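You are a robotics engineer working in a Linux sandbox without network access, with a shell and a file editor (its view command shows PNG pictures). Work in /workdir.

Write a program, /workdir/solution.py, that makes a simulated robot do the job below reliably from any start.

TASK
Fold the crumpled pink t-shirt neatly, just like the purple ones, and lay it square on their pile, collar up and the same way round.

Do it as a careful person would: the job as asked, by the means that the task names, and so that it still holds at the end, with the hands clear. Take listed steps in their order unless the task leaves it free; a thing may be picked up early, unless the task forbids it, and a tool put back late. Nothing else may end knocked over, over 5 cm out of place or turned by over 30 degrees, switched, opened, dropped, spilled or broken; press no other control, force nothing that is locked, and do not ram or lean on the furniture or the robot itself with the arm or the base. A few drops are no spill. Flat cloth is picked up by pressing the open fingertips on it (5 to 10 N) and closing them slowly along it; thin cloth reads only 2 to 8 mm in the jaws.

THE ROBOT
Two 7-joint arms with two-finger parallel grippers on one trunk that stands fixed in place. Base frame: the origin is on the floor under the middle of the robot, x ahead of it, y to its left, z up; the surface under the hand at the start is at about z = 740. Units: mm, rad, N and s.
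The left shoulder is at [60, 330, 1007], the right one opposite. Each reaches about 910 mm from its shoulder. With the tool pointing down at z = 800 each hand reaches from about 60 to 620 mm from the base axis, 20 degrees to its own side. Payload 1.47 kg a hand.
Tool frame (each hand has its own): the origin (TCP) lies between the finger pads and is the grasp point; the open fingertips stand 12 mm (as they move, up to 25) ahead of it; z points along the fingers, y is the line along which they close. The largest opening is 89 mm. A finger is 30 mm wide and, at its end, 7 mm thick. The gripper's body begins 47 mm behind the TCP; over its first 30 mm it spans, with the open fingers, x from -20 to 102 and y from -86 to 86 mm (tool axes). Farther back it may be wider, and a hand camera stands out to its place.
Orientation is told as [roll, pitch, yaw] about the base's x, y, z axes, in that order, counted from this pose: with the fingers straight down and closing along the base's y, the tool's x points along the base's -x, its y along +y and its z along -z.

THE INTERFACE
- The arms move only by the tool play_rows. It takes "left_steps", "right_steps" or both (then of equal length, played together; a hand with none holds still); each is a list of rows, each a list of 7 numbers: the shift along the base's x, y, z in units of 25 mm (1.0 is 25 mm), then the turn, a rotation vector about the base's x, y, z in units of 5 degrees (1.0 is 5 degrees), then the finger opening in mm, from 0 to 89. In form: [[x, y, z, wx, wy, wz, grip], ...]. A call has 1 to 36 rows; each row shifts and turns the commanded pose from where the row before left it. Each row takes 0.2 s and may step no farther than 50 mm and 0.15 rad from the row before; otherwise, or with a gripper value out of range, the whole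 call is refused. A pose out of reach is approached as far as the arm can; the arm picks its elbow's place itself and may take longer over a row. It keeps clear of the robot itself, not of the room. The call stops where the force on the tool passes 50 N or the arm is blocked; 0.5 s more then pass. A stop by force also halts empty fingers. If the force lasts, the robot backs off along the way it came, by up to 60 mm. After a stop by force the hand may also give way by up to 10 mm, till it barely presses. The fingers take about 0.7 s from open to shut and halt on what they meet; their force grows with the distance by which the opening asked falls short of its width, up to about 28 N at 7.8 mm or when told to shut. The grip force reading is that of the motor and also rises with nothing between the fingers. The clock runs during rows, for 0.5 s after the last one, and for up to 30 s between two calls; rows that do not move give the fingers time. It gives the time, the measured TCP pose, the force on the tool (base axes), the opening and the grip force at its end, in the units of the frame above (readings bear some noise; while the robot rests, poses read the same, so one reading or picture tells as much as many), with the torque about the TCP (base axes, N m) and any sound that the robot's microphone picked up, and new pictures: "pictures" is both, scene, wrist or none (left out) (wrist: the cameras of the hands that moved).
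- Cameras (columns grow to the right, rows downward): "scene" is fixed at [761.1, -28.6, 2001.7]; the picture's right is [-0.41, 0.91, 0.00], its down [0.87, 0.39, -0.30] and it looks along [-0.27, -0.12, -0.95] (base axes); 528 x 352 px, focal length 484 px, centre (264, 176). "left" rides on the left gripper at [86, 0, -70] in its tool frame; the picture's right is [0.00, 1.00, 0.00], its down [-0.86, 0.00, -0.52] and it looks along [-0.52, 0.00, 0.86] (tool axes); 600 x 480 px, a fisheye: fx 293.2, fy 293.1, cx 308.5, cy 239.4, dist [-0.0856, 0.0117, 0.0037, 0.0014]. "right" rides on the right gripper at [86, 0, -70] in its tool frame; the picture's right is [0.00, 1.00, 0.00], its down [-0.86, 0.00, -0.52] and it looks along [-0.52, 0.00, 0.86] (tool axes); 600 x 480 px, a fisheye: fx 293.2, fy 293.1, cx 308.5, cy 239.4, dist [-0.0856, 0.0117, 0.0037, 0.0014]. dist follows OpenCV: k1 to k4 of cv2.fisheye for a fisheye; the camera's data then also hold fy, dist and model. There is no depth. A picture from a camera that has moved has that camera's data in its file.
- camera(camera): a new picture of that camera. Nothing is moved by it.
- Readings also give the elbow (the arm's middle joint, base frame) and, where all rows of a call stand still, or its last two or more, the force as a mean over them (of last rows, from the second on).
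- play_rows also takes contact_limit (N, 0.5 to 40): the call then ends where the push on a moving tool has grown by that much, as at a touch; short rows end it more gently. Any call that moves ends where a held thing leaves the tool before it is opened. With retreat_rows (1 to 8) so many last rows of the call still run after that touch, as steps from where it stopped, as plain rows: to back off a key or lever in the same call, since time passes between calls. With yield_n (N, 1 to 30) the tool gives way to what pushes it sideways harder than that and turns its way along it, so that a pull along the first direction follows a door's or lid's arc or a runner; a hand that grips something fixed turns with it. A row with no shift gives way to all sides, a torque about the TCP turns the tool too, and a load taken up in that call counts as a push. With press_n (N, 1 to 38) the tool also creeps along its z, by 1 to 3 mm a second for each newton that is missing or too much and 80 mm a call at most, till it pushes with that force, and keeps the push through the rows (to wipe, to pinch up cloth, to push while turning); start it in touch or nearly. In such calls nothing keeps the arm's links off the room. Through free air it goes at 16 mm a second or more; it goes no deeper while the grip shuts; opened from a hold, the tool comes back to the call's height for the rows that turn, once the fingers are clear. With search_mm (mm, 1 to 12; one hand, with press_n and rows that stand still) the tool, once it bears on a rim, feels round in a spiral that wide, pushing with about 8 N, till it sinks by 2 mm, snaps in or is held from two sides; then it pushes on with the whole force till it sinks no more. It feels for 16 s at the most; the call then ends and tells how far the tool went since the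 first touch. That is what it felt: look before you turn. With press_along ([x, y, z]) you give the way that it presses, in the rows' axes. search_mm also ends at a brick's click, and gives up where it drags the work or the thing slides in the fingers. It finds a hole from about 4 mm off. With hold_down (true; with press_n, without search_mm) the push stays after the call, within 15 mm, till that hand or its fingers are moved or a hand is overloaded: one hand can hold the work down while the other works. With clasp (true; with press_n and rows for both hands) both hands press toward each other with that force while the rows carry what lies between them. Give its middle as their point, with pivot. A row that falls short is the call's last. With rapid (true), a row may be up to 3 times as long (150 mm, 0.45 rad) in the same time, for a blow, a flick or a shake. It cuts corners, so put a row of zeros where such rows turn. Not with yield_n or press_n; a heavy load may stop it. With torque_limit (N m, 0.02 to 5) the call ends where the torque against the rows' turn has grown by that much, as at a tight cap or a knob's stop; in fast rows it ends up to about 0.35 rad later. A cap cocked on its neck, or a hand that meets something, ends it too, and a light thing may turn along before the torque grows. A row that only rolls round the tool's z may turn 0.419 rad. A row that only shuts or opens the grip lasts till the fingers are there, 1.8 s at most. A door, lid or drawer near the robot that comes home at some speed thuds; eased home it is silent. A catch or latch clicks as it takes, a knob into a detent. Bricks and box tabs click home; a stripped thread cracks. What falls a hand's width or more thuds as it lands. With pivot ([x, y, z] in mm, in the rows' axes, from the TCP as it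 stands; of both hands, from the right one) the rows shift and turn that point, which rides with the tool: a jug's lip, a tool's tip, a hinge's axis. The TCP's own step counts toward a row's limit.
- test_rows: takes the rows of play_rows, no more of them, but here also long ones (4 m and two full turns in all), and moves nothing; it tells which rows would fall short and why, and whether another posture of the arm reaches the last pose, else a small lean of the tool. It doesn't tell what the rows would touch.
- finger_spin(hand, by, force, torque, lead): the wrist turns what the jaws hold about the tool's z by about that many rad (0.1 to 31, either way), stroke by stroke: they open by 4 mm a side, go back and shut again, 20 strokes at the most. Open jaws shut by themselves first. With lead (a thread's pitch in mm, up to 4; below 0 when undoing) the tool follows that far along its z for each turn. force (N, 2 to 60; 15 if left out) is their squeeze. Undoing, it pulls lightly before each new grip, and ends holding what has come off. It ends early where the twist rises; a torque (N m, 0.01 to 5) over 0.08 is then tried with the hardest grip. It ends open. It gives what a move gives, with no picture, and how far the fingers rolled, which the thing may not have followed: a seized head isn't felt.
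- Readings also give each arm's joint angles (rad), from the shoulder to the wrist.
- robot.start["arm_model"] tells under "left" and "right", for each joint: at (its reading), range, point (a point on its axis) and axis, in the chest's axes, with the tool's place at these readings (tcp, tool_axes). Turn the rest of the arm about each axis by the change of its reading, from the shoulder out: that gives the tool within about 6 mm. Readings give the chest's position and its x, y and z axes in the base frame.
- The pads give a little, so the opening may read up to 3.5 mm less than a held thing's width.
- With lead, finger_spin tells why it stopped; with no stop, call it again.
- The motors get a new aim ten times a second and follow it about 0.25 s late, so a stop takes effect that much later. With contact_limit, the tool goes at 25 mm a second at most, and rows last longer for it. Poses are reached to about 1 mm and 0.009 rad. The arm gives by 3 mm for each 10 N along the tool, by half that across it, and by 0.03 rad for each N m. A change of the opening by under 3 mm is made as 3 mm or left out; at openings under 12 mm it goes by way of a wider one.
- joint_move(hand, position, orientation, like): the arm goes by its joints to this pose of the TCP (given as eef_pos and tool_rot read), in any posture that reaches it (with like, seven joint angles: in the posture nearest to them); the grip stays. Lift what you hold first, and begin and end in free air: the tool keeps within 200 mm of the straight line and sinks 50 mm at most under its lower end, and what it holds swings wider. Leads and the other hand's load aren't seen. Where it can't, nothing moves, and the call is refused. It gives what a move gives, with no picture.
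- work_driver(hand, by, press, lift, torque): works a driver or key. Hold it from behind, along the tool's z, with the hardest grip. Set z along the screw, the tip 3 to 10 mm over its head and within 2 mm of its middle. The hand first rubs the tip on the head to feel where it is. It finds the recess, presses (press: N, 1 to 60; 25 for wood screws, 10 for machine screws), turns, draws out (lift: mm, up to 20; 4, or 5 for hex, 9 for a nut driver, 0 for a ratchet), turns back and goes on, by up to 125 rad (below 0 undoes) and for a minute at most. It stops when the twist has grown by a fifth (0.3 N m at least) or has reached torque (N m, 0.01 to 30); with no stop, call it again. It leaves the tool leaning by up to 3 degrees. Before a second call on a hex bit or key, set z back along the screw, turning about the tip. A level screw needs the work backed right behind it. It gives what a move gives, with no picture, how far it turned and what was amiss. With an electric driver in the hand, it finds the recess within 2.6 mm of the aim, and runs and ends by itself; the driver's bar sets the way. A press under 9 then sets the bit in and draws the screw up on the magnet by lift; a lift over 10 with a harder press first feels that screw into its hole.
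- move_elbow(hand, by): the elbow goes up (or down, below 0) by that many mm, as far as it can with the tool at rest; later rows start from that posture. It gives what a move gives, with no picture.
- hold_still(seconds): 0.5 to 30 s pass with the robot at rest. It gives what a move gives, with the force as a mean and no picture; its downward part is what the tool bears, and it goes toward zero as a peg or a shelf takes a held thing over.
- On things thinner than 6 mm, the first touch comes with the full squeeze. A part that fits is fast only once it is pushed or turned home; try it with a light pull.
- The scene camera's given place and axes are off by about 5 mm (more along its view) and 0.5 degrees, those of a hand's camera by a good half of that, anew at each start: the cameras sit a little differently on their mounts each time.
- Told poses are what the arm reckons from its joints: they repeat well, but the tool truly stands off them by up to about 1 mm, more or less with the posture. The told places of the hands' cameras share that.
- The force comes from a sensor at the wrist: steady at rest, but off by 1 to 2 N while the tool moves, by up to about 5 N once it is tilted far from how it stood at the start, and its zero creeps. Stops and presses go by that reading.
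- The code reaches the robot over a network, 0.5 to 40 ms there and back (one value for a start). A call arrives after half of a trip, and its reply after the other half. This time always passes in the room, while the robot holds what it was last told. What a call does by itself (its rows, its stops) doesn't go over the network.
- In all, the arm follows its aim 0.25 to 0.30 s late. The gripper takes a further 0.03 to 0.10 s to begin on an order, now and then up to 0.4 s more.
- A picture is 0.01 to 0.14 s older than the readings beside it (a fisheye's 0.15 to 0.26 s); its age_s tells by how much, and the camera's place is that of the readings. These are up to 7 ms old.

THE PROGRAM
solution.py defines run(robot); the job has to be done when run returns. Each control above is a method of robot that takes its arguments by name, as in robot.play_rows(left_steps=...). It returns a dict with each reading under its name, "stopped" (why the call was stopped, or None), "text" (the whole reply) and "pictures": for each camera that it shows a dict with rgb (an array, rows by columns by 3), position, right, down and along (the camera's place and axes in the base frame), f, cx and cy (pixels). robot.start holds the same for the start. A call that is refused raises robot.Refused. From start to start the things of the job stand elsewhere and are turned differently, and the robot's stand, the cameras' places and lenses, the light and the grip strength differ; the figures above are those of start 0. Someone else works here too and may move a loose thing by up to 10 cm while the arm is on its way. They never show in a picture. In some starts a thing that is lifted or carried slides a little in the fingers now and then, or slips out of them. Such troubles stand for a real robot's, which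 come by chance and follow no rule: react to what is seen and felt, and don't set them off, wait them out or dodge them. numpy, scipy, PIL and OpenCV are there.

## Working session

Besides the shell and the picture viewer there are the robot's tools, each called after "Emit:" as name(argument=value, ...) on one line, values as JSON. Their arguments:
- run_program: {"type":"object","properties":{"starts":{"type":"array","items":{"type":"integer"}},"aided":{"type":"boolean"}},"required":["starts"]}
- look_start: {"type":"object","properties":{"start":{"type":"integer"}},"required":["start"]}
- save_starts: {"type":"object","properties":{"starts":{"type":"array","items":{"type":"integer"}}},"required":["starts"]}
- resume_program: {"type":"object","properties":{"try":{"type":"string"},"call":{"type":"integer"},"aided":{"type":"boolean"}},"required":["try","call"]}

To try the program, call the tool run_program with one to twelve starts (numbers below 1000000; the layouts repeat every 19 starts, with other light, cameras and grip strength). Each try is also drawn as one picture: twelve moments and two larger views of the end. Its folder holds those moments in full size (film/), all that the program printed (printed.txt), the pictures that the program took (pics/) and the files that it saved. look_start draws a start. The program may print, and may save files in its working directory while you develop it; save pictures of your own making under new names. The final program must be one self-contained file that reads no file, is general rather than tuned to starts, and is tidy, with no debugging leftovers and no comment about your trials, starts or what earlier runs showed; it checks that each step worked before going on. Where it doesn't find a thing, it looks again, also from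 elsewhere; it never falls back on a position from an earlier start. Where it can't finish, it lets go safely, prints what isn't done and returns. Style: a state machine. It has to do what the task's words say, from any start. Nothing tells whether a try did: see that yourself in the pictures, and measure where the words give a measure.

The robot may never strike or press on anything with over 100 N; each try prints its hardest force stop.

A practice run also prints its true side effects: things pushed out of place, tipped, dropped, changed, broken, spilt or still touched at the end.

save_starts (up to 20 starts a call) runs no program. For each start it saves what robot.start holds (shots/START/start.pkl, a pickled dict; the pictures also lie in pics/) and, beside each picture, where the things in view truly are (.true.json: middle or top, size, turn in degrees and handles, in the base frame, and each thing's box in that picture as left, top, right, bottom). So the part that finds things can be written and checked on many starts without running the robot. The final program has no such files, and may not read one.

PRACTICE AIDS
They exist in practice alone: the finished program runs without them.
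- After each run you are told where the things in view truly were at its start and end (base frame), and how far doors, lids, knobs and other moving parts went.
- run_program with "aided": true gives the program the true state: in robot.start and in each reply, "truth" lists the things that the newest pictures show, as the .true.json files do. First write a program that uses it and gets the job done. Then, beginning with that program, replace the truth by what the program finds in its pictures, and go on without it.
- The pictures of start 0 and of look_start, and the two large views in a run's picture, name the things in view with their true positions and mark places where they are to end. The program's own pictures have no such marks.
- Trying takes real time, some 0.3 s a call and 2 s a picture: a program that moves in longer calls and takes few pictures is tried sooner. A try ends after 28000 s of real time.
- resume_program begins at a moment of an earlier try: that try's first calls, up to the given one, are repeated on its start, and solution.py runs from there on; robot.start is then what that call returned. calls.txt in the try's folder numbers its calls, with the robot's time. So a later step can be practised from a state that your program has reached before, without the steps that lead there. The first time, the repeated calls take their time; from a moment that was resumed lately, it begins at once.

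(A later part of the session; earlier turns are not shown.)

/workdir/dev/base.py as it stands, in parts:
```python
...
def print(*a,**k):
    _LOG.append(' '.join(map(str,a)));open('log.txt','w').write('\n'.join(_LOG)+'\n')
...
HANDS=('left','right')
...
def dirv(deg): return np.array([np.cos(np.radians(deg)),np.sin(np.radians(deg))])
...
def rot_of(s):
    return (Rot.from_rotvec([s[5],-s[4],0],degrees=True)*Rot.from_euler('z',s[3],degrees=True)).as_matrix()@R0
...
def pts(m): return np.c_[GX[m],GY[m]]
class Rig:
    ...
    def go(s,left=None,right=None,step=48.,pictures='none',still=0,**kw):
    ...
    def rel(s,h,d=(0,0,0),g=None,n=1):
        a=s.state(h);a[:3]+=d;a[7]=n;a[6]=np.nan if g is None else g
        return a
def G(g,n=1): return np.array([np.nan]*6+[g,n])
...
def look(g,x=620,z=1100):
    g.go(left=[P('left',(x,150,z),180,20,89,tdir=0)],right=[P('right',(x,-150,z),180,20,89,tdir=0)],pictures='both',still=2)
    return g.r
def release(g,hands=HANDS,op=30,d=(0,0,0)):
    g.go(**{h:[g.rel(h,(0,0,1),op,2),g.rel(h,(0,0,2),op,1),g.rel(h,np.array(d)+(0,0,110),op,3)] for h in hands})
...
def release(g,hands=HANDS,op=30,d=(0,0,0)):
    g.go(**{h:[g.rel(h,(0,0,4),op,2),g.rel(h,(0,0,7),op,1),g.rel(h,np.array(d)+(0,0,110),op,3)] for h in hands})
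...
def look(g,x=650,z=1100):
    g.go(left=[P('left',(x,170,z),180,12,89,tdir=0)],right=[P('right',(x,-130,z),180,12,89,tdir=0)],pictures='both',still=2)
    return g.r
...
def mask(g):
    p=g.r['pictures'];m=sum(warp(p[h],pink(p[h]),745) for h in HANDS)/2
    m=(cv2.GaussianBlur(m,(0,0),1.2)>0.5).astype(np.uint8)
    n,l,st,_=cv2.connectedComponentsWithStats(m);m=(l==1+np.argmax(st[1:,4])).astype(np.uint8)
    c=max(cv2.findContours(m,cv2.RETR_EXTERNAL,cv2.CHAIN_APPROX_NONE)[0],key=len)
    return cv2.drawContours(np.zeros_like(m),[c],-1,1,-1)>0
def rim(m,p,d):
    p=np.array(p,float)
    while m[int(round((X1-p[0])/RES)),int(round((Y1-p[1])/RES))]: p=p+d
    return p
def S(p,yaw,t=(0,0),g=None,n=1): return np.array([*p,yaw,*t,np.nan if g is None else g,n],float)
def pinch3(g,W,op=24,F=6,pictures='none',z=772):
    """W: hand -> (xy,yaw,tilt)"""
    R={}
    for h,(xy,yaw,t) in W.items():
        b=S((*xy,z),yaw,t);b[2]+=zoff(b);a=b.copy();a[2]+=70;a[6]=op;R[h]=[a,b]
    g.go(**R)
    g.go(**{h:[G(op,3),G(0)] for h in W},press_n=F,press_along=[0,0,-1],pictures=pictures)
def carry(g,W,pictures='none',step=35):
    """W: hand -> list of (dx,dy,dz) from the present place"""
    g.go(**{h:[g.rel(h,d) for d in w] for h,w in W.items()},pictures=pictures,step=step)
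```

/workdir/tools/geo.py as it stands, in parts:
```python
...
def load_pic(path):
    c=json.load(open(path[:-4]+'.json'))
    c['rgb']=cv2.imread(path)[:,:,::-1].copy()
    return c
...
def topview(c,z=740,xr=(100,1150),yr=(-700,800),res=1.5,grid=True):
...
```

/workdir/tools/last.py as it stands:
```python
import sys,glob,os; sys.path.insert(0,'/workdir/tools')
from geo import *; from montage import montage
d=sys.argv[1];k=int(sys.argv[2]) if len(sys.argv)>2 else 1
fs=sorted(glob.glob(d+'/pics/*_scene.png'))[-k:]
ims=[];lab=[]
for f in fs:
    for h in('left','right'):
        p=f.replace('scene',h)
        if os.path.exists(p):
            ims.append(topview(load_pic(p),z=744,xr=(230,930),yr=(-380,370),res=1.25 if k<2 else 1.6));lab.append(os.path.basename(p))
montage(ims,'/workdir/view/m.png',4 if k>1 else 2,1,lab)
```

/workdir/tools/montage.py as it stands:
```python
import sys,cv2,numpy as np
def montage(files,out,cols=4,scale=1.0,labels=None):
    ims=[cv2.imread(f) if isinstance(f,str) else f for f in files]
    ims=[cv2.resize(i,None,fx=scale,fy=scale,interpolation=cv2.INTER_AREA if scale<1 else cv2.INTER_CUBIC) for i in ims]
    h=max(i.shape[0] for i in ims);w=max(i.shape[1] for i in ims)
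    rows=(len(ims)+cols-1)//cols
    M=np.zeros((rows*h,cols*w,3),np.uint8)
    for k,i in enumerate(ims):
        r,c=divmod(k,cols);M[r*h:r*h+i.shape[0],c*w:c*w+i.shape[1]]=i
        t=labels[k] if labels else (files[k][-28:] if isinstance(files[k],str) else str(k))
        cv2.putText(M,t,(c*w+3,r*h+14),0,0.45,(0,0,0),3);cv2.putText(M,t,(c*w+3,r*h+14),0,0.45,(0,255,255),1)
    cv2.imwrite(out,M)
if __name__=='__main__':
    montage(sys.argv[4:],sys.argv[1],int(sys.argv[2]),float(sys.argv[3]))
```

```bash
cd /workdir; cat runs/016_start2/log.txt; cd runs/016_start2/pics; python3 /workdir/tools/montage.py /workdir/view/m.png 3 1 $(ls *right.png | tail -5)
```

```text
#1 t=211.6 rows=12 dt=3.2 real=6  R [870, -194, 850, 180, 45, 0] z849.7 F[-0.3, 0.8, -1.5] w60.0 e[328, -264, 1118]
    T [[433, 42, 761], [434, -56, 750], [457, 13, 763], [476, 17, 747]] neck [367.0, 12.0, 742.0] open 0.35 top 778.0
   P [941.0, -194.0, 792.0] -90.0 0 [782.0, 802.0]
   P [947.0, -200.0, 771.0] -89.0 0 [758.0, 783.0]
   P [950.0, -196.0, 750.0] -91.0 0 [738.0, 762.0]
#2 t=213.3 rows=1 dt=1.7 real=6 stopped in row 1 (right hand): the force on the tool changed by as much as was asked; the commanded pose now lies on the row's line, as far along as the tool got R [871, -194, 828, 180, 45, 0] z828.4 F[-0.3, 0.4, -1.0] w60.0 e[333, -262, 1106]
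    T [[433, 42, 761], [434, -56, 750], [457, 13, 763], [476, 17, 747]] neck [367.0, 12.0, 742.0] open 0.35 top 778.0
   P [941.0, -194.0, 791.0] -90.0 0 [781.0, 802.0]
   P [947.0, -200.0, 771.0] -89.0 0 [758.0, 783.0]
   P [950.0, -196.0, 750.0] -91.0 0 [738.0, 762.0]
#3 t=215.1 rows=6 dt=1.8 real=9  R [842, -194, 826, 180, 45, 0] z825.5 F[1.7, 0.2, 1.9] w60.0 e[319, -253, 1132]
    T [[433, 42, 761], [434, -56, 750], [457, 13, 763], [476, 17, 747]] neck [367.0, 12.0, 742.0] open 0.35 top 778.0
   P [922.0, -192.0, 790.0] -89.0 0 [780.0, 801.0]
   P [928.0, -198.0, 771.0] -88.0 0 [758.0, 783.0]
   P [931.0, -194.0, 750.0] -91.0 0 [738.0, 762.0]
#4 t=216.8 rows=6 dt=1.7 real=10  R [782, -193, 825, 180, 45, 0] z824.6 F[2.6, 0.7, 3.1] w60.0 e[288, -234, 1173]
    T [[433, 42, 761], [434, -56, 750], [457, 13, 763], [476, 17, 747]] neck [367.0, 12.0, 742.0] open 0.35 top 778.0
   P [863.0, -191.0, 790.0] -89.0 0 [779.0, 800.0]
   P [870.0, -196.0, 771.0] -88.0 0 [758.0, 783.0]
   P [874.0, -192.0, 750.0] -90.0 0 [738.0, 762.0]
#5 t=219.0 rows=8 dt=2.2 real=7  R [698, -194, 1046, 180, 34, 0] z1045.5 F[-0.2, 0.3, -1.2] w88.5 e[165, -293, 1283]
    T [[433, 42, 761], [434, -56, 750], [457, 13, 763], [476, 17, 747]] neck [367.0, 12.0, 742.0] open 0.35 top 778.0
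   P [863.0, -191.0, 792.0] -89.0 0 [782.0, 802.0]
   P [870.0, -196.0, 771.0] -88.0 0 [758.0, 783.0]
   P [874.0, -192.0, 750.0] -90.0 0 [738.0, 762.0]
```

View /workdir/view/m.png

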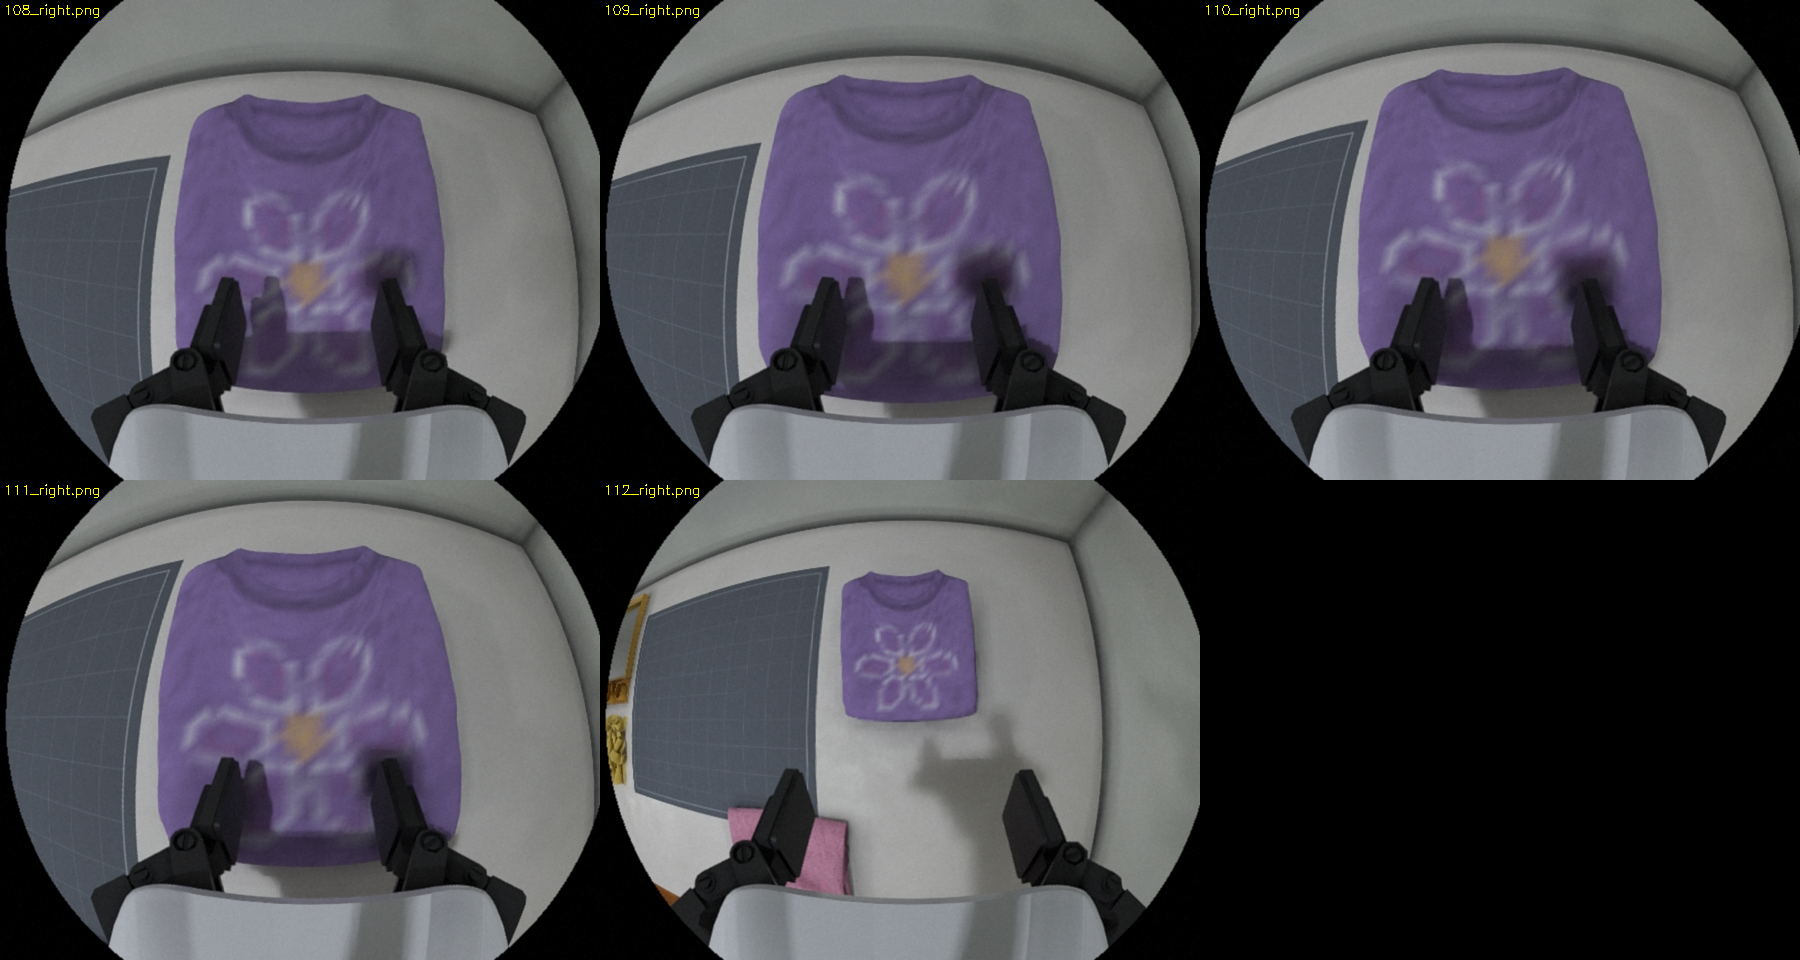

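```bash
cd /workdir && cat >> dev/base.py <<'EOF'
Z=np.array([0,0,1.])
def tip(p,yaw,t,d,g=None,n=1):
    s=S(p,yaw,t*dirv(d),g,n);s[:3]-=25*rot_of(s)[:,2];return s
def pile(g):
    P=[t for t in g.r['truth'] if 'purple' in t['name']]
    print('   P',[(t['centre'],t['yaw']) for t in P])
    return np.array(P[0]['centre'][:2]) if P else None
EOF
cat > dev/e15.py <<'EOF'
def run(robot):
    g=Rig(robot);u=np.array([-1.,0]);m=mask(g)
    p=pts(m);top=p[:,0].min();k=p[:,0]>700;yl,yr=np.percentile(p[k,1],[99,1]);print('strip',top,yl,yr)
    A={h:rim(m,(700,y),-u)+u*8 for h,y in (('left',yl-26),('right',yr+26))}
    pinch3(g,{'left':(A['left'],270,(7,-18)),'right':(A['right'],90,(7,18))},op=28)
    e=(A['left'][0]+A['right'][0])/2-14;d=2*(e+5-(top+229));n=np.r_[u,0];print('half',e,d)
    carry(g,{h:[n*d*0.2+Z*d*0.27,n*d*0.56+Z*d*0.52,n*d*0.85+Z*d*0.28,n*d+Z*24] for h in HANDS})
    release(g,op=24);look(g);m=mask(g)
    h='right';Y=-194
    g.go(right=[S((760,Y,960),180,(45,0),60),S((870,Y,845),180,(45,0),60),S((870,Y,834),180,(45,0),60)])
    g.go(right=[G(60,3),g.rel(h,(-100,-10,0),n=6),S((430,Y-45,834),180,(45,0),n=14)],press_n=4,press_along=[0,0,-1])
    g.go(right=[g.rel(h,(0,0,60))]);look(g);c=pile(g)
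    p=pts(m);yl,yr=np.percentile(p[:,1],[98,2]);top=p[:,0].min()
    A={h:rim(m,(450,y),u) for h,y in (('left',yl-27),('right',yr+27))};print(A,top)
    x=top+32
    pinch3(g,{'left':((x,A['left'][1]),270,(0,-15)),'right':((x,A['right'][1]),90,(0,15))},op=50,z=782,pictures='both')
    D=A['left'][1]-A['right'][1];y=(yl+yr)/2
    def at(x,y,z,t=(15,15)): return {'left':S((x,y+D/2,z),270,(0,-t[0])),'right':S((x,y-D/2,z),90,(0,t[1]))}
    xn=c[0]-114;xf=c[0]+114;T=(25,12)
    W=[at(x+25,y,815),at(x+130,y,920),at(x+165,y,1000),at(x+120,y-30,1045),at(xn+5,c[1],1045,T)]
    g.go(**{h:[w[h] for w in W] for h in HANDS},step=30,still=3,pictures='both')
    W=[at(xn+5,c[1],1005,T),at(xn+40,c[1],965,T),at(xn+120,c[1],890,T),at(xf-52,c[1],848,T)]
    g.go(**{h:[w[h] for w in W] for h in HANDS},step=25,pictures='both')
    release(g,op=36);look(g,x=450,z=1150,y=-120);c=pile(g)
    for t in g.r['truth']: print(t)
EOF
cat dev/base.py dev/e15.py > solution.py; sed -n 63,67p runs/014_start2/calls.txt
```

```text
63 186.1 s play_rows
64 188.7 s play_rows
65 192.4 s play_rows
66 196.7 s play_rows
67 198.8 s play_rows
```

Emit:
resume_program(try="runs/014_start2", call=65, aided=true)

```text
start 2: the program crashed; ended at 227 s after 11 calls; force stops 0; side effects: tee pile was pushed out of place; bling tee is still touched; picture: runs/017_start2/film.png
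truly, at the start (base frame, mm): pink t-shirt middle [669.0, -165.0, 773.0], its own corners (two of the hem, then the upper outer ends) [[655.0, -212.0, 741.0], [655.0, -147.0, 741.0], [647.0, -80.0, 741.0], [711.0, -227.0, 741.0]], the middle of its top edge [664.0, -121.0, 779.0], 19% lying open
truly, at the end (base frame, mm): pink t-shirt middle [466.0, 7.0, 750.0], its own corners (two of the hem, then the upper outer ends) [[377.0, 44.0, 747.0], [381.0, -61.0, 745.0], [436.0, 14.0, 763.0], [455.0, 17.0, 747.0]], the middle of its top edge [347.0, 12.0, 742.0], 32% lying open
Traceback (most recent call last):
  File "solution.py", line 263, in run
    xn=c[0]-114;xf=c[0]+114;T=(25,12)
       ~^^^
TypeError: 'NoneType' object is not subscriptable
```

```bash
cd /workdir; cat runs/017_start2/log.txt; tail -3 runs/017_start2/calls.txt; python3 tools/last.py runs/017_start2 3
```

```text
strip 350.0 106.0 -93.8
#1 t=196.7 rows=14 dt=4.3 real=13  L [775, 80, 777, 270, 7, -18] z776.6 F[0.2, -0.1, 0.2] w28.5 e[340, 255, 1074] R [767, -68, 776, 90, 7, 18] z775.6 F[0.0, -0.2, 1.9] w27.6 e[335, -242, 1080]
#2 t=198.9 rows=4 dt=2.2 real=20  L [776, 79, 771, 269, 7, -18] z770.8 F[-0.5, -0.3, 5.3] w2.4 e[341, 255, 1070] R [767, -67, 773, 90, 7, 18] z773.2 F[-1.7, -0.7, 5.4] w2.1 e[335, -241, 1078]
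half 757.0 366.0
#3 t=203.4 rows=16 dt=4.5 real=46  L [408, 80, 788, 270, 7, -18] z788.3 F[0.3, 0.0, 0.4] w2.4 e[135, 283, 1291] R [402, -67, 794, 90, 7, 18] z793.8 F[-0.3, 0.0, -0.2] w2.1 e[127, -278, 1292]
#4 t=205.3 rows=6 dt=1.9 real=18  L [408, 80, 898, 270, 7, -18] z898.2 F[0.0, -0.1, -0.1] w24.0 e[52, 325, 1305] R [401, -68, 904, 90, 7, 18] z904.2 F[-0.6, 0.1, -0.3] w24.0 e[52, -333, 1305]
#5 t=208.6 rows=14 dt=3.3 real=8  L [490, 131, 1220, 180, 12, 0] z1220.2 F[0.3, 0.2, 0.3] w88.8 e[88, 314, 1303] R [490, -149, 1220, 180, 12, 0] z1219.8 F[-0.1, 0.3, -0.4] w88.8 e[83, -322, 1304]
    T [[396, 45, 753], [403, -60, 755], [454, 13, 763], [474, 17, 747]] neck [365.0, 13.0, 742.0] open 0.33 top 779.0
#6 t=211.8 rows=13 dt=3.2 real=5  R [870, -194, 834, 180, 45, 0] z833.6 F[-0.1, 0.5, -0.8] w60.0 e[331, -261, 1109]
#7 t=217.0 rows=23 dt=5.2 real=13  R [430, -240, 791, 180, 45, 0] z791.1 F[-0.1, 0.2, -1.5] w60.0 e[160, -207, 1259]
#8 t=217.9 rows=2 dt=0.9 real=2  R [429, -240, 851, 180, 45, 1] z851.2 F[-0.4, 0.2, -1.1] w60.0 e[102, -305, 1301]
#9 t=220.8 rows=11 dt=2.9 real=9  L [490, 130, 1220, 180, 12, 0] z1219.8 F[0.2, 0.2, 0.3] w88.8 e[88, 314, 1303] R [484, -160, 1179, 180, 16, 0] z1179.0 F[0.2, 0.2, -0.8] w88.5 e[213, -255, 1251]
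    ! right hand out of reach, approached as far as the arm can: row 9 (row 9: joint 5, 6 at its end (1 is at the shoulder); short by 42.0 mm and 0.07 rad)
    T [[396, 45, 753], [403, -60, 755], [454, 13, 763], [474, 17, 747]] neck [365.0, 13.0, 742.0] open 0.33 top 779.0
   P []
{'left': array([365.,  83.]), 'right': array([370., -71.])} 354.0
#10 t=224.2 rows=14 dt=3.4 real=10  L [385, 83, 785, 270, 0, -15] z784.9 F[0.2, 0.3, 0.3] w50.4 e[132, 288, 1293] R [385, -70, 786, 90, 0, 15] z786.0 F[-0.6, 0.1, 0.0] w49.5 e[257, -313, 1230]
#11 t=227.4 rows=4 dt=3.2 real=43  L [386, 82, 776, 270, 0, -15] z775.6 F[0.1, -1.0, 5.4] w2.4 e[140, 284, 1290] R [386, -70, 776, 90, 0, 15] z775.8 F[-0.5, -0.6, 6.1] w2.4 e[260, -310, 1227]
    T [[377, 44, 747], [381, -61, 745], [436, 14, 763], [455, 17, 747]] neck [347.0, 12.0, 742.0] open 0.32 top 772.0
74 220.8 s play_rows
75 224.2 s play_rows
76 227.4 s play_rows
```

View /workdir/view/m.png

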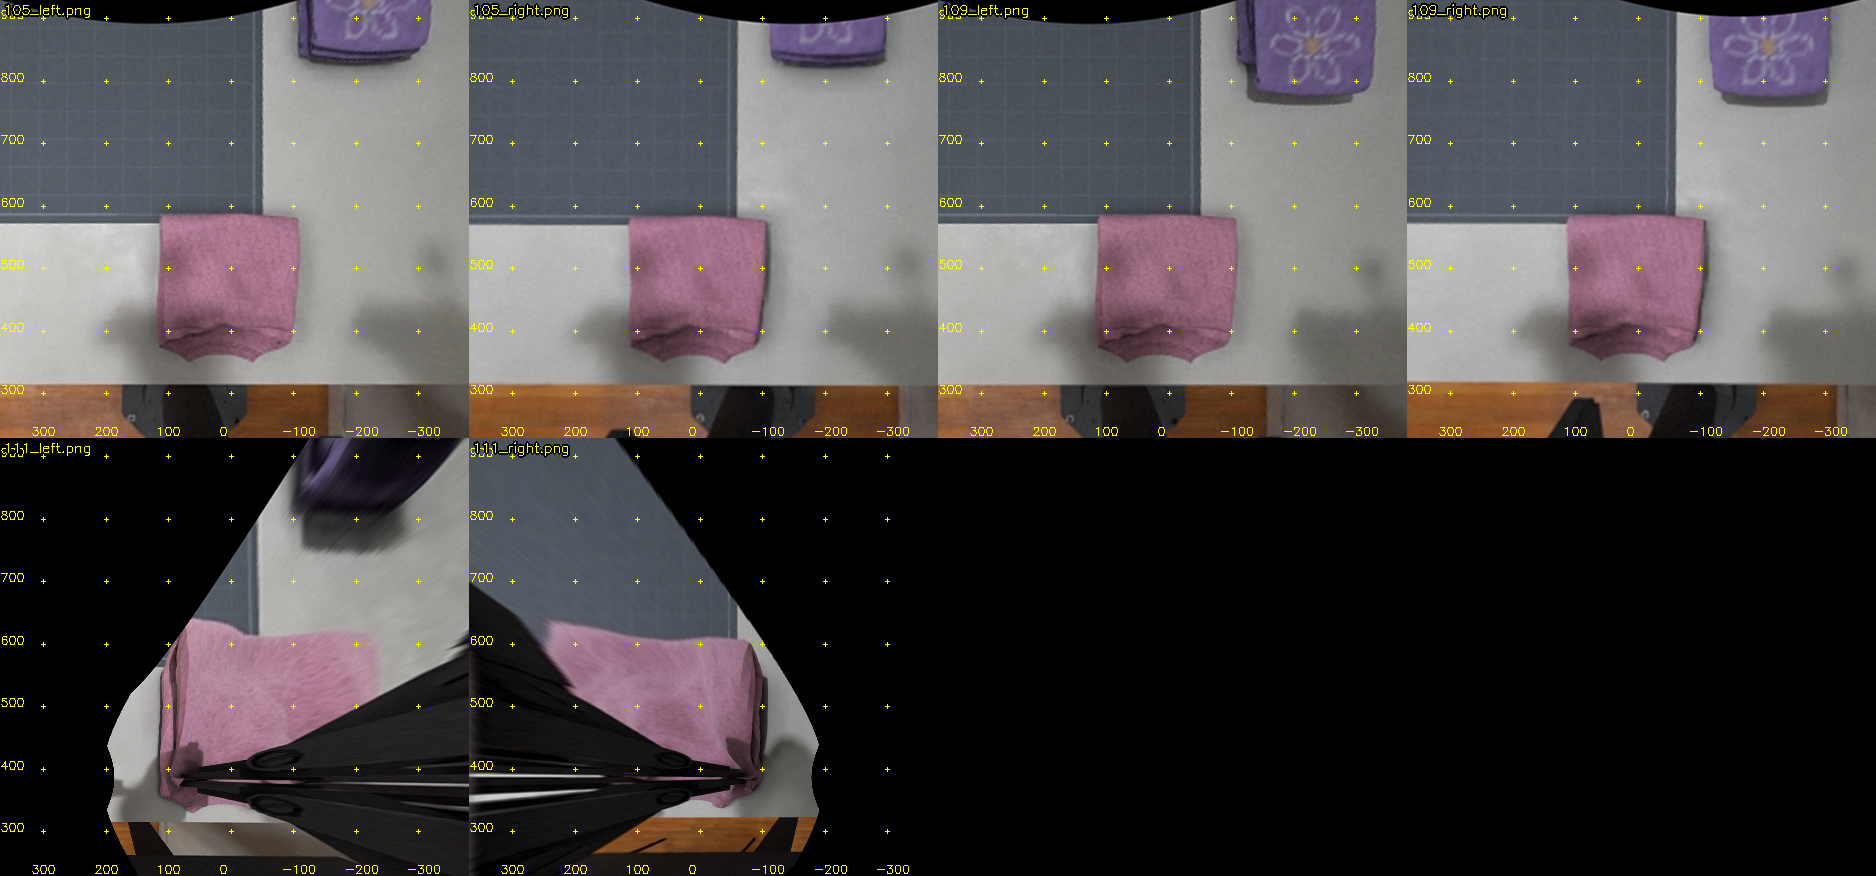

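```bash
cd /workdir && cat > dev/e16.py <<'EOF'
def run(robot):
    g=Rig(robot);u=np.array([-1.,0]);m=mask(g)
    h='right';Y=-194;kw=dict(press_n=9,press_along=[0,0,-1],pictures='wrist')
    g.go(right=[S((760,Y,960),180,(55,0),70),S((895,Y,845),180,(55,0),70),S((895,Y,828),180,(55,0),70)])
    g.go(right=[G(70,5)],**kw);pile(g)
    g.go(right=[g.rel(h,(-8,0,0),n=2),g.rel(h,(-70,-7,0),n=6)],**kw);pile(g)
    a=g.rel(h,(-120,-12,0),n=8);a[4]=30
    g.go(right=[a],**kw);pile(g)
    a=g.rel(h,(-220,-26,0),n=10);a[4]=15
    g.go(right=[a],**kw);pile(g)
    g.go(right=[g.rel(h,(0,0,60))]);look(g);c=pile(g)
    if c is None: return
    p=pts(m);yl,yr=np.percentile(p[:,1],[98,2]);top=p[:,0].min()
    A={h:rim(m,(450,y),u) for h,y in (('left',yl-27),('right',yr+27))};print(A,top)
    x=top+36
    pinch3(g,{'left':((x,A['left'][1]),270,(0,-15)),'right':((x,A['right'][1]),90,(0,15))},op=56,z=778,F=9,pictures='both')
    D=A['left'][1]-A['right'][1];y=(yl+yr)/2
    def at(x,y,z,t=(15,15)): return {'left':S((x,y+D/2,z),270,(0,-t[0])),'right':S((x,y-D/2,z),90,(0,t[1]))}
    xn=c[0]-114;xf=c[0]+114;T=(25,12)
    W=[at(x+25,y,815),at(x+130,y,920),at(x+165,y,1000),at(x+120,y-30,1045),at(xn+5,c[1],1045,T)]
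    g.go(**{h:[w[h] for w in W] for h in HANDS},step=30,still=3,pictures='both')
    W=[at(xn+5,c[1],1005,T),at(xn+40,c[1],965,T),at(xn+120,c[1],890,T),at(xf-55,c[1],848,T)]
    g.go(**{h:[w[h] for w in W] for h in HANDS},step=25,pictures='both')
    release(g,op=36);look(g,x=450,z=1150,y=-120);c=pile(g)
    for t in g.r['truth']: print(t)
EOF
cat dev/base.py dev/e16.py > solution.py; sed -n 69,72p runs/017_start2/calls.txt
```

```text
69 205.3 s play_rows
70 208.6 s play_rows
71 211.8 s play_rows
72 217.0 s play_rows
```

Emit:
resume_program(try="runs/017_start2", call=70, aided=true)

```text
start 2: the program ran to its end; ended at 244 s after 13 calls; force stops 0; side effects: tee pile was pushed out of place; picture: runs/018_start2/film.png
truly, at the start (base frame, mm): pink t-shirt middle [669.0, -165.0, 773.0], its own corners (two of the hem, then the upper outer ends) [[655.0, -212.0, 741.0], [655.0, -147.0, 741.0], [647.0, -80.0, 741.0], [711.0, -227.0, 741.0]], the middle of its top edge [664.0, -121.0, 779.0], 19% lying open
truly, at the end (base frame, mm): pink t-shirt middle [513.0, -247.0, 818.0], its own corners (two of the hem, then the upper outer ends) [[613.0, -202.0, 824.0], [589.0, -303.0, 816.0], [499.0, -245.0, 807.0], [506.0, -235.0, 818.0]], the middle of its top edge [609.0, -234.0, 812.0], 28% lying open; folded purple t-shirt middle [522.0, -239.0, 792.0], turned -91.0 degrees; folded purple t-shirt middle [526.0, -246.0, 771.0], turned -90.0 degrees; folded purple t-shirt middle [531.0, -242.0, 750.0], turned -93.0 degrees
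```

```bash
cd /workdir; cat runs/018_start2/log.txt; tail -1 runs/018_start2/calls.txt; cd runs/018_start2/pics; python3 /workdir/tools/montage.py /workdir/view/m.png 4 0.8 $(ls *.png | grep -v scene | tail -8)
```

```text
#1 t=211.9 rows=13 dt=3.3 real=5  R [895, -195, 829, 180, 55, 0] z828.9 F[-0.3, 0.3, -1.0] w69.9 e[344, -267, 1072]
#2 t=213.4 rows=5 dt=1.5 real=6  R [896, -194, 821, 180, 56, 0] z821.4 F[-3.4, -0.4, 4.6] w70.8 e[345, -264, 1065]
    T [[396, 45, 753], [403, -60, 755], [454, 13, 763], [474, 17, 747]] neck [365.0, 13.0, 742.0] open 0.33 top 779.0
   P [([941.0, -194.0, 789.0], -90.0), ([948.0, -200.0, 771.0], -89.0), ([950.0, -195.0, 750.0], -91.0)]
#3 t=215.6 rows=8 dt=2.2 real=11  R [828, -200, 820, 180, 56, 0] z820.3 F[2.8, 0.9, 8.0] w69.9 e[311, -209, 1113]
    T [[396, 45, 753], [403, -60, 755], [454, 13, 763], [474, 17, 747]] neck [365.0, 13.0, 742.0] open 0.33 top 779.0
   P [([876.0, -201.0, 789.0], -91.0), ([881.0, -207.0, 771.0], -90.0), ([885.0, -203.0, 750.0], -92.0)]
#4 t=217.7 rows=8 dt=2.1 real=9  R [712, -212, 820, 180, 30, 0] z820.3 F[5.9, 1.0, 11.8] w71.1 e[265, -309, 1221]
    T [[396, 45, 753], [403, -60, 755], [454, 13, 763], [474, 17, 747]] neck [365.0, 13.0, 742.0] open 0.33 top 779.0
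   P [([749.0, -213.0, 789.0], -91.0), ([753.0, -220.0, 771.0], -90.0), ([758.0, -216.0, 750.0], -93.0)]
#5 t=220.3 rows=10 dt=2.6 real=11  R [491, -238, 818, 180, 15, 0] z818.2 F[4.7, 1.0, 9.7] w71.7 e[127, -321, 1297]
    T [[396, 45, 753], [403, -60, 755], [454, 13, 763], [474, 17, 747]] neck [365.0, 13.0, 742.0] open 0.33 top 779.0
   P [([522.0, -239.0, 789.0], -91.0), ([526.0, -246.0, 771.0], -90.0), ([532.0, -242.0, 750.0], -93.0)]
#6 t=221.2 rows=2 dt=0.9 real=3 stopped in row 2 (right hand): the held thing left the tool; the commanded pose is now the measured one R [485, -240, 869, 180, 14, 0] z868.9 F[0.1, 0.0, -0.8] w69.9 e[80, -315, 1304]
#7 t=223.7 rows=10 dt=2.5 real=6  L [490, 130, 1220, 180, 12, 0] z1220.3 F[0.3, 0.2, 0.2] w88.8 e[88, 314, 1303] R [489, -150, 1220, 180, 12, 0] z1220.2 F[-0.2, 0.2, -0.5] w88.8 e[75, -309, 1304]
    T [[396, 45, 753], [403, -60, 755], [454, 13, 763], [474, 17, 747]] neck [365.0, 13.0, 742.0] open 0.33 top 779.0
   P [([522.0, -239.0, 792.0], -91.0)]
{'left': array([365.,  83.]), 'right': array([370., -71.])} 354.0
#8 t=227.6 rows=14 dt=3.9 real=12  L [390, 84, 780, 270, 0, -15] z780.4 F[0.2, 0.0, 0.2] w55.2 e[138, 286, 1291] R [390, -71, 781, 90, 0, 15] z780.7 F[-0.5, -0.1, 0.2] w55.5 e[153, -299, 1288]
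#9 t=230.2 rows=4 dt=2.6 real=35  L [393, 82, 774, 270, 0, -16] z773.6 F[1.7, -0.3, 9.0] w7.2 e[146, 283, 1288] R [393, -69, 775, 90, 0, 15] z775.2 F[1.6, 1.0, 8.8] w6.0 e[160, -298, 1286]
    T [[381, 51, 751], [389, -56, 751], [436, 14, 764], [456, 17, 747]] neck [365.0, 19.0, 758.0] open 0.29 top 773.0
#10 t=235.6 rows=24 dt=5.4 real=53  L [410, -161, 1040, 270, -1, -25] z1039.9 F[0.0, -0.4, -0.2] w6.3 e[138, 260, 1286] R [410, -317, 1040, 90, -1, 12] z1039.5 F[-0.5, 0.3, -0.1] w5.7 e[-9, -302, 1295]
    T [[398, -196, 1022], [407, -304, 1014], [421, -231, 940], [399, -231, 935]] neck [388.0, -230.0, 1025.0] open 0.09 top 1040.0
#11 t=239.0 rows=13 dt=3.4 real=43  L [582, -162, 848, 270, 0, -25] z847.9 F[-0.4, -0.8, 0.9] w6.9 e[270, 198, 1172] R [582, -317, 848, 90, 0, 12] z848.1 F[-0.5, 0.4, 0.9] w5.7 e[203, -353, 1267]
    T [[570, -196, 832], [579, -303, 823], [499, -245, 807], [508, -234, 818]] neck [567.0, -231.0, 838.0] open 0.24 top 851.0
#12 t=240.7 rows=6 dt=1.7 real=17  L [581, -161, 957, 270, 0, -25] z956.8 F[0.1, -0.1, 0.1] w36.3 e[251, 207, 1199] R [581, -317, 958, 90, 0, 12] z957.5 F[-0.5, 0.0, -0.1] w35.7 e[166, -345, 1285]
#13 t=244.3 rows=15 dt=3.6 real=11  L [450, 19, 1152, 180, 12, 0] z1151.6 F[0.2, 0.2, 0.0] w88.8 e[89, 300, 1302] R [450, -260, 1151, 180, 12, 0] z1150.8 F[0.0, -0.1, -0.3] w88.8 e[-15, -316, 1295]
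    T [[613, -202, 824], [589, -303, 816], [499, -245, 807], [506, -235, 818]] neck [609.0, -234.0, 812.0] open 0.28 top 845.0
   P [([522.0, -239.0, 792.0], -91.0), ([526.0, -246.0, 771.0], -90.0), ([531.0, -242.0, 750.0], -93.0)]
{'name': 'pink t-shirt', 'centre': [513.0, -247.0, 818.0], 'corners': [[438.0, -149.0, 812.0], [437.0, -350.0, 810.0], [615.0, -332.0, 811.0], [615.0, -143.0, 810.0]], 'top_z': 845.0, 'own_corners': [[613.0, -202.0, 824.0], [589.0, -303.0, 816.0], [499.0, -245.0, 807.0], [506.0, -235.0, 818.0]], 'lies_open': 0.28, 'neck': [609.0, -234.0, 812.0]}
{'name': 'folded purple t-shirt', 'centre': [522.0, -239.0, 792.0], 'size': [189.0, 229.0, 21.0], 'yaw': -91.0, 'tilt': 0, 'foot_top_z': [782.0, 802.0]}
{'name': 'folded purple t-shirt', 'centre': [526.0, -246.0, 771.0], 'size': [189.0, 229.0, 21.0], 'yaw': -90.0, 'tilt': 0, 'foot_top_z': [758.0, 783.0]}
{'name': 'folded purple t-shirt', 'centre': [531.0, -242.0, 750.0], 'size': [189.0, 229.0, 21.0], 'yaw': -93.0, 'tilt': 0, 'foot_top_z': [738.0, 762.0]}
83 244.3 s play_rows
```

View /workdir/view/m.png

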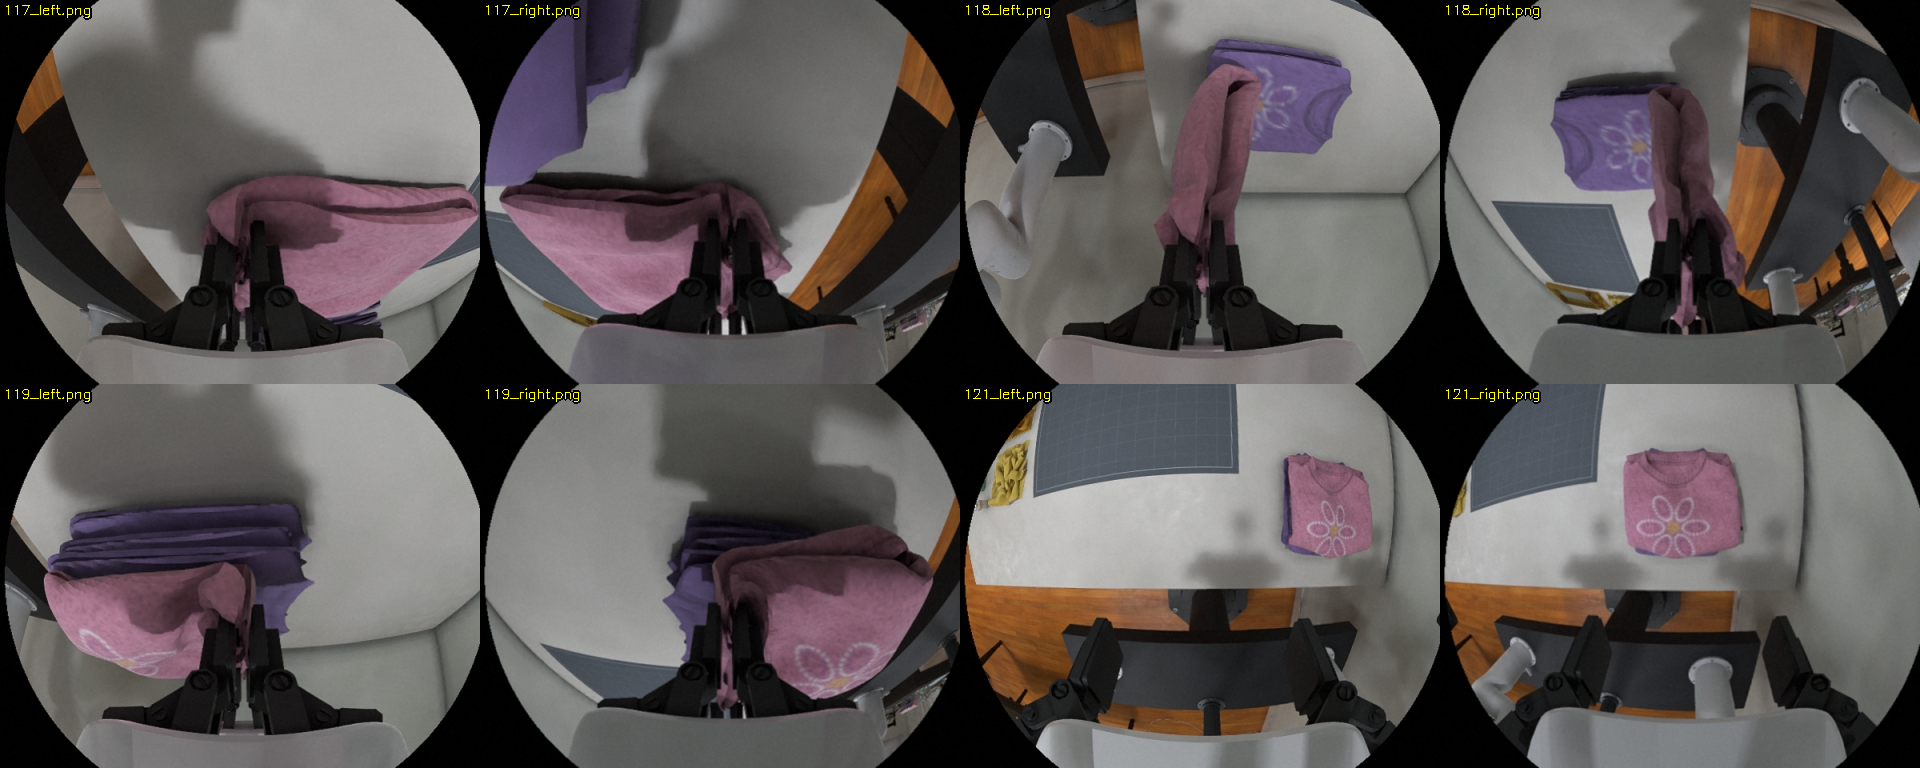

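```bash
cd /workdir && python3 - <<'EOF'
import sys; sys.path.insert(0,'tools')
from geo import *; from montage import montage
ims=[topview(load_pic(f'runs/018_start2/pics/121_{h}.png'),z=820,xr=(360,690),yr=(-400,-80),res=0.55) for h in ('left','right')]
ims.append(topview(load_pic(f'runs/018_start2/pics/115_right.png'),z=800,xr=(360,690),yr=(-400,-80),res=0.55))
montage(ims,'view/m.png',3,1,['l','r','pile'])
EOF
ls runs/018_start2/pics
```

```text
107_left.json
107_left.png
107_right.json
107_right.png
107_scene.json
107_scene.png
109_right.json
109_right.png
110_right.json
110_right.png
111_right.json
111_right.png
112_right.json
112_right.png
115_left.json
115_left.png
115_right.json
115_right.png
115_scene.json
115_scene.png
117_left.json
117_left.png
117_right.json
117_right.png
117_scene.json
117_scene.png
118_left.json
118_left.png
118_right.json
118_right.png
118_scene.json
118_scene.png
119_left.json
119_left.png
119_right.json
119_right.png
119_scene.json
119_scene.png
121_left.json
121_left.png
121_right.json
121_right.png
121_scene.json
121_scene.png
```

View /workdir/view/m.png

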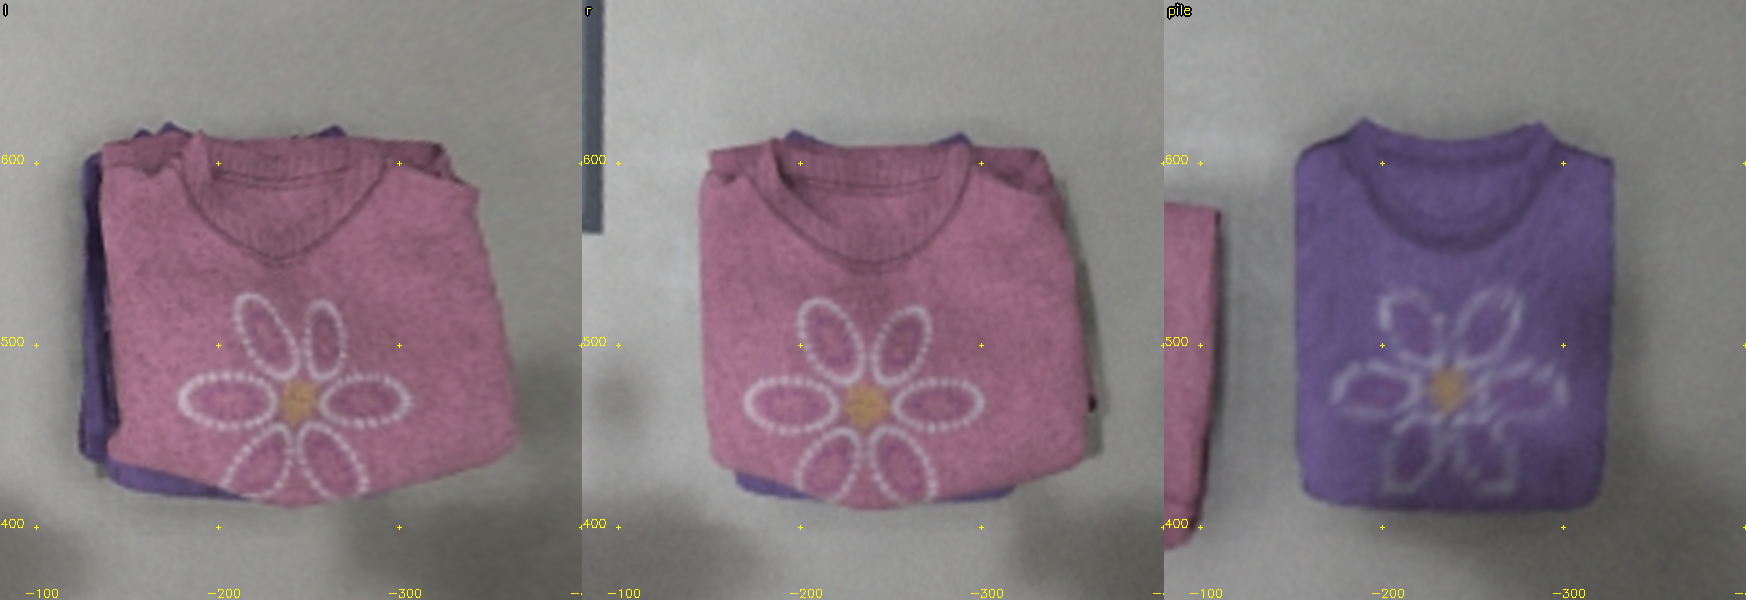

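```bash
cd /workdir && ls dev; for f in dev/e2.py dev/e3.py; do echo "## $f"; cat $f; done; cat runs/005_start2/calls.txt | head -20; ls runs/004_start*/pics runs/005_start2/pics | grep png | tr '\n' ' '
```

```text
base.py
e1.py
e10.py
e11.py
e12.py
e13.py
e14.py
e15.py
e16.py
e2.py
e3.py
e4.py
e5.py
e6.py
e7.py
e8.py
e9.py
## dev/e2.py
def pinch(g,h,xy,close,op,mode):
    yaw=yaw_for(h,xy,close)
    g.go(**{h:[P(h,(*xy,850),yaw,g=op),P(h,(*xy,775),yaw)]})
    if mode==0:
        g.go(**{h:[G(op,3)]},press_n=7,pictures='wrist')
        g.go(**{h:[G(0)]},press_n=7,pictures='wrist')
    else:
        g.go(**{h:[G(op,3)]},press_n=7,pictures='wrist')
        g.go(**{h:[g.rel(h,(0.5,0,0),0,5),G(0)]},press_n=7,pictures='wrist')
def run(robot):
    g=Rig(robot)
    var={450:0,382:1,389:2}[int(robot.start['left_eef_pos'][0])]
    c=np.array(truth(robot.start)['centre'])
    g.go(left=[XYZ((450,200,1100)),P('left',(560,260,1120),180,20,tdir=0)],right=[XYZ((480,-230,1080)),P('right',(c[0],c[1],950),g=50)],pictures='both',still=2)
    g.go(right=[XYZ((c[0],c[1],810)),G(0)])
    g.go(right=[XYZ((c[0],c[1],1050)),P('right',(480,0,1120),tilt=10),XYZ((480,-60,980)),XYZ((480,-150,880)),XYZ((480,-330,800))],left=[None,P('left',(500,360,1120),180,20,tdir=0),None,None,P('left',(560,150,1120),180,20,tdir=0)],pictures='both',still=2)
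    p=pts(blob(g.r['pictures']['left']));d=np.linalg.norm(p-g.pos('right')[:2],axis=1)
    tip=p[np.argmax(d)];u=unit(tip-p[np.linalg.norm(p-tip,axis=1)<60].mean(0));print('tip',tip,u)
    if var==0: pinch(g,'left',tip-22*u,ang(u)+90,60,0)
    if var==1: pinch(g,'left',tip-12*u,ang(u),50,1)
    if var==2: pinch(g,'left',tip-22*u,ang(u)+90,40,1)
    g.go(right=[G(60),g.rel('right',(0,0,200)),P('right',(450,-330,1050),180,30,tdir=60,g=89)],left=[None,g.rel('left',(0,0,200)),P('left',(480,0,1340),tilt=50)],pictures='both',still=2)
    g.go(left=[XYZ((480,-100,1250)),P('left',(480,60,1000),tilt=20),P('left',(480,200,880),tilt=10),P('left',(480,380,800))],right=[None,None,None,P('right',(560,-120,1120),180,20,tdir=0)],pictures='both',still=2)
    p=pts(blob(g.r['pictures']['right']));d=np.linalg.norm(p-g.pos('left')[:2],axis=1)
    tip=p[np.argmax(d)];u=unit(tip-p[np.linalg.norm(p-tip,axis=1)<60].mean(0));print('tip',tip,u)
    if var==0: pinch(g,'right',tip-22*u,ang(u)+90,60,0)
    if var==1: pinch(g,'right',tip-12*u,ang(u),50,1)
    if var==2: pinch(g,'right',tip-22*u,ang(u)+90,40,1)
    L=np.linalg.norm(g.pos('left')-g.pos('right'))
    g.go(left=[XYZ((480,L/2,1050))],right=[XYZ((480,-L/2,1050))],pictures='both',still=2)
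## dev/e3.py
def run(robot):
    g=Rig(robot)
    g.go(left=[P('left',(600,190,1200),187,35,tdir=0)],right=[P('right',(600,-190,1200),273,35,tdir=0)],pictures='both')
    for y in (196,202):
        g.go(left=[XYZ((600,y,1200))],right=[XYZ((600,-y,1200))],still=2)
    g.go(left=[P('left',(700,196,1180),187,35,tdir=0),P('left',(620,196,1030),187,20,tdir=0),P('left',(480,196,870),187,0),XYZ((310,196,775))],
         right=[P('right',(700,-196,1180),273,35,tdir=0),P('right',(620,-196,1030),273,20,tdir=0),P('right',(480,-196,870),273,0),XYZ((310,-196,775))],pictures='both')
    g.go(left=[g.rel('left',(0,0,1),40,3),g.rel('left',(0,0,100),60),P('left',(600,130,1120),180,20,89,tdir=0)],right=[g.rel('right',(0,0,1),40,3),g.rel('right',(0,0,100),60),P('right',(600,-130,1120),180,20,89,tdir=0)],pictures='both',still=2)
    g.go(left=[P('left',(500,330,1120),180,20,89,tdir=0)],right=[P('right',(540,0,1000),180,20,89,tdir=0)],pictures='both',still=2)
    g.go(right=[P('right',(380,0,900),180,20,89,tdir=0)],pictures='wrist',still=2)
1 6.8 s play_rows
2 9.5 s play_rows
3 15.1 s play_rows
4 19.5 s play_rows
5 20.6 s play_rows
6 23.8 s play_rows
7 28.0 s play_rows
8 34.0 s play_rows
9 37.6 s play_rows
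10 38.7 s play_rows
11 46.2 s play_rows
12 48.8 s play_rows
13 50.4 s play_rows
14 51.5 s play_rows
15 52.6 s play_rows
16 56.6 s play_rows
17 59.8 s play_rows
18 63.2 s play_rows
19 65.0 s play_rows
000_left.png 000_right.png 000_scene.png 001_left.png 001_right.png 001_scene.png 003_left.png 003_right.png 003_scene.png 005_left.png 007_left.png 008_left.png 008_right.png 008_scene.png 009_left.png 009_right.png 009_scene.png 011_right.png 012_right.png 014_left.png 014_right.png 014_scene.png 000_left.png 000_right.png 000_scene.png 001_left.png 001_right.png 001_scene.png 004_left.png 004_right.png 004_scene.png 006_left.png 007_left.png 009_left.png 009_right.png 009_scene.png 010_left.png 010_right.png 010_scene.png 012_right.png 013_right.png 015_left.png 015_right.png 015_scene.png 000_left.png 000_right.png 000_scene.png 001_left.png 001_right.png 001_scene.png 003_left.png 003_right.png 003_scene.png 005_left.png 007_left.png 008_left.png 008_right.png 008_scene.png 009_left.png 009_right.png 009_scene.png 011_right.png 012_right.png 014_left.png 014_right.png 014_scene.png 019_left.png 019_right.png 019_scene.png 020_left.png 020_right.png 020_scene.png 023_left.png 023_right.png 023_scene.png 024_left.png 024_right.png 024_scene.png 025_left.png 025_right.png 025_scene.png 026_right.png 
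```

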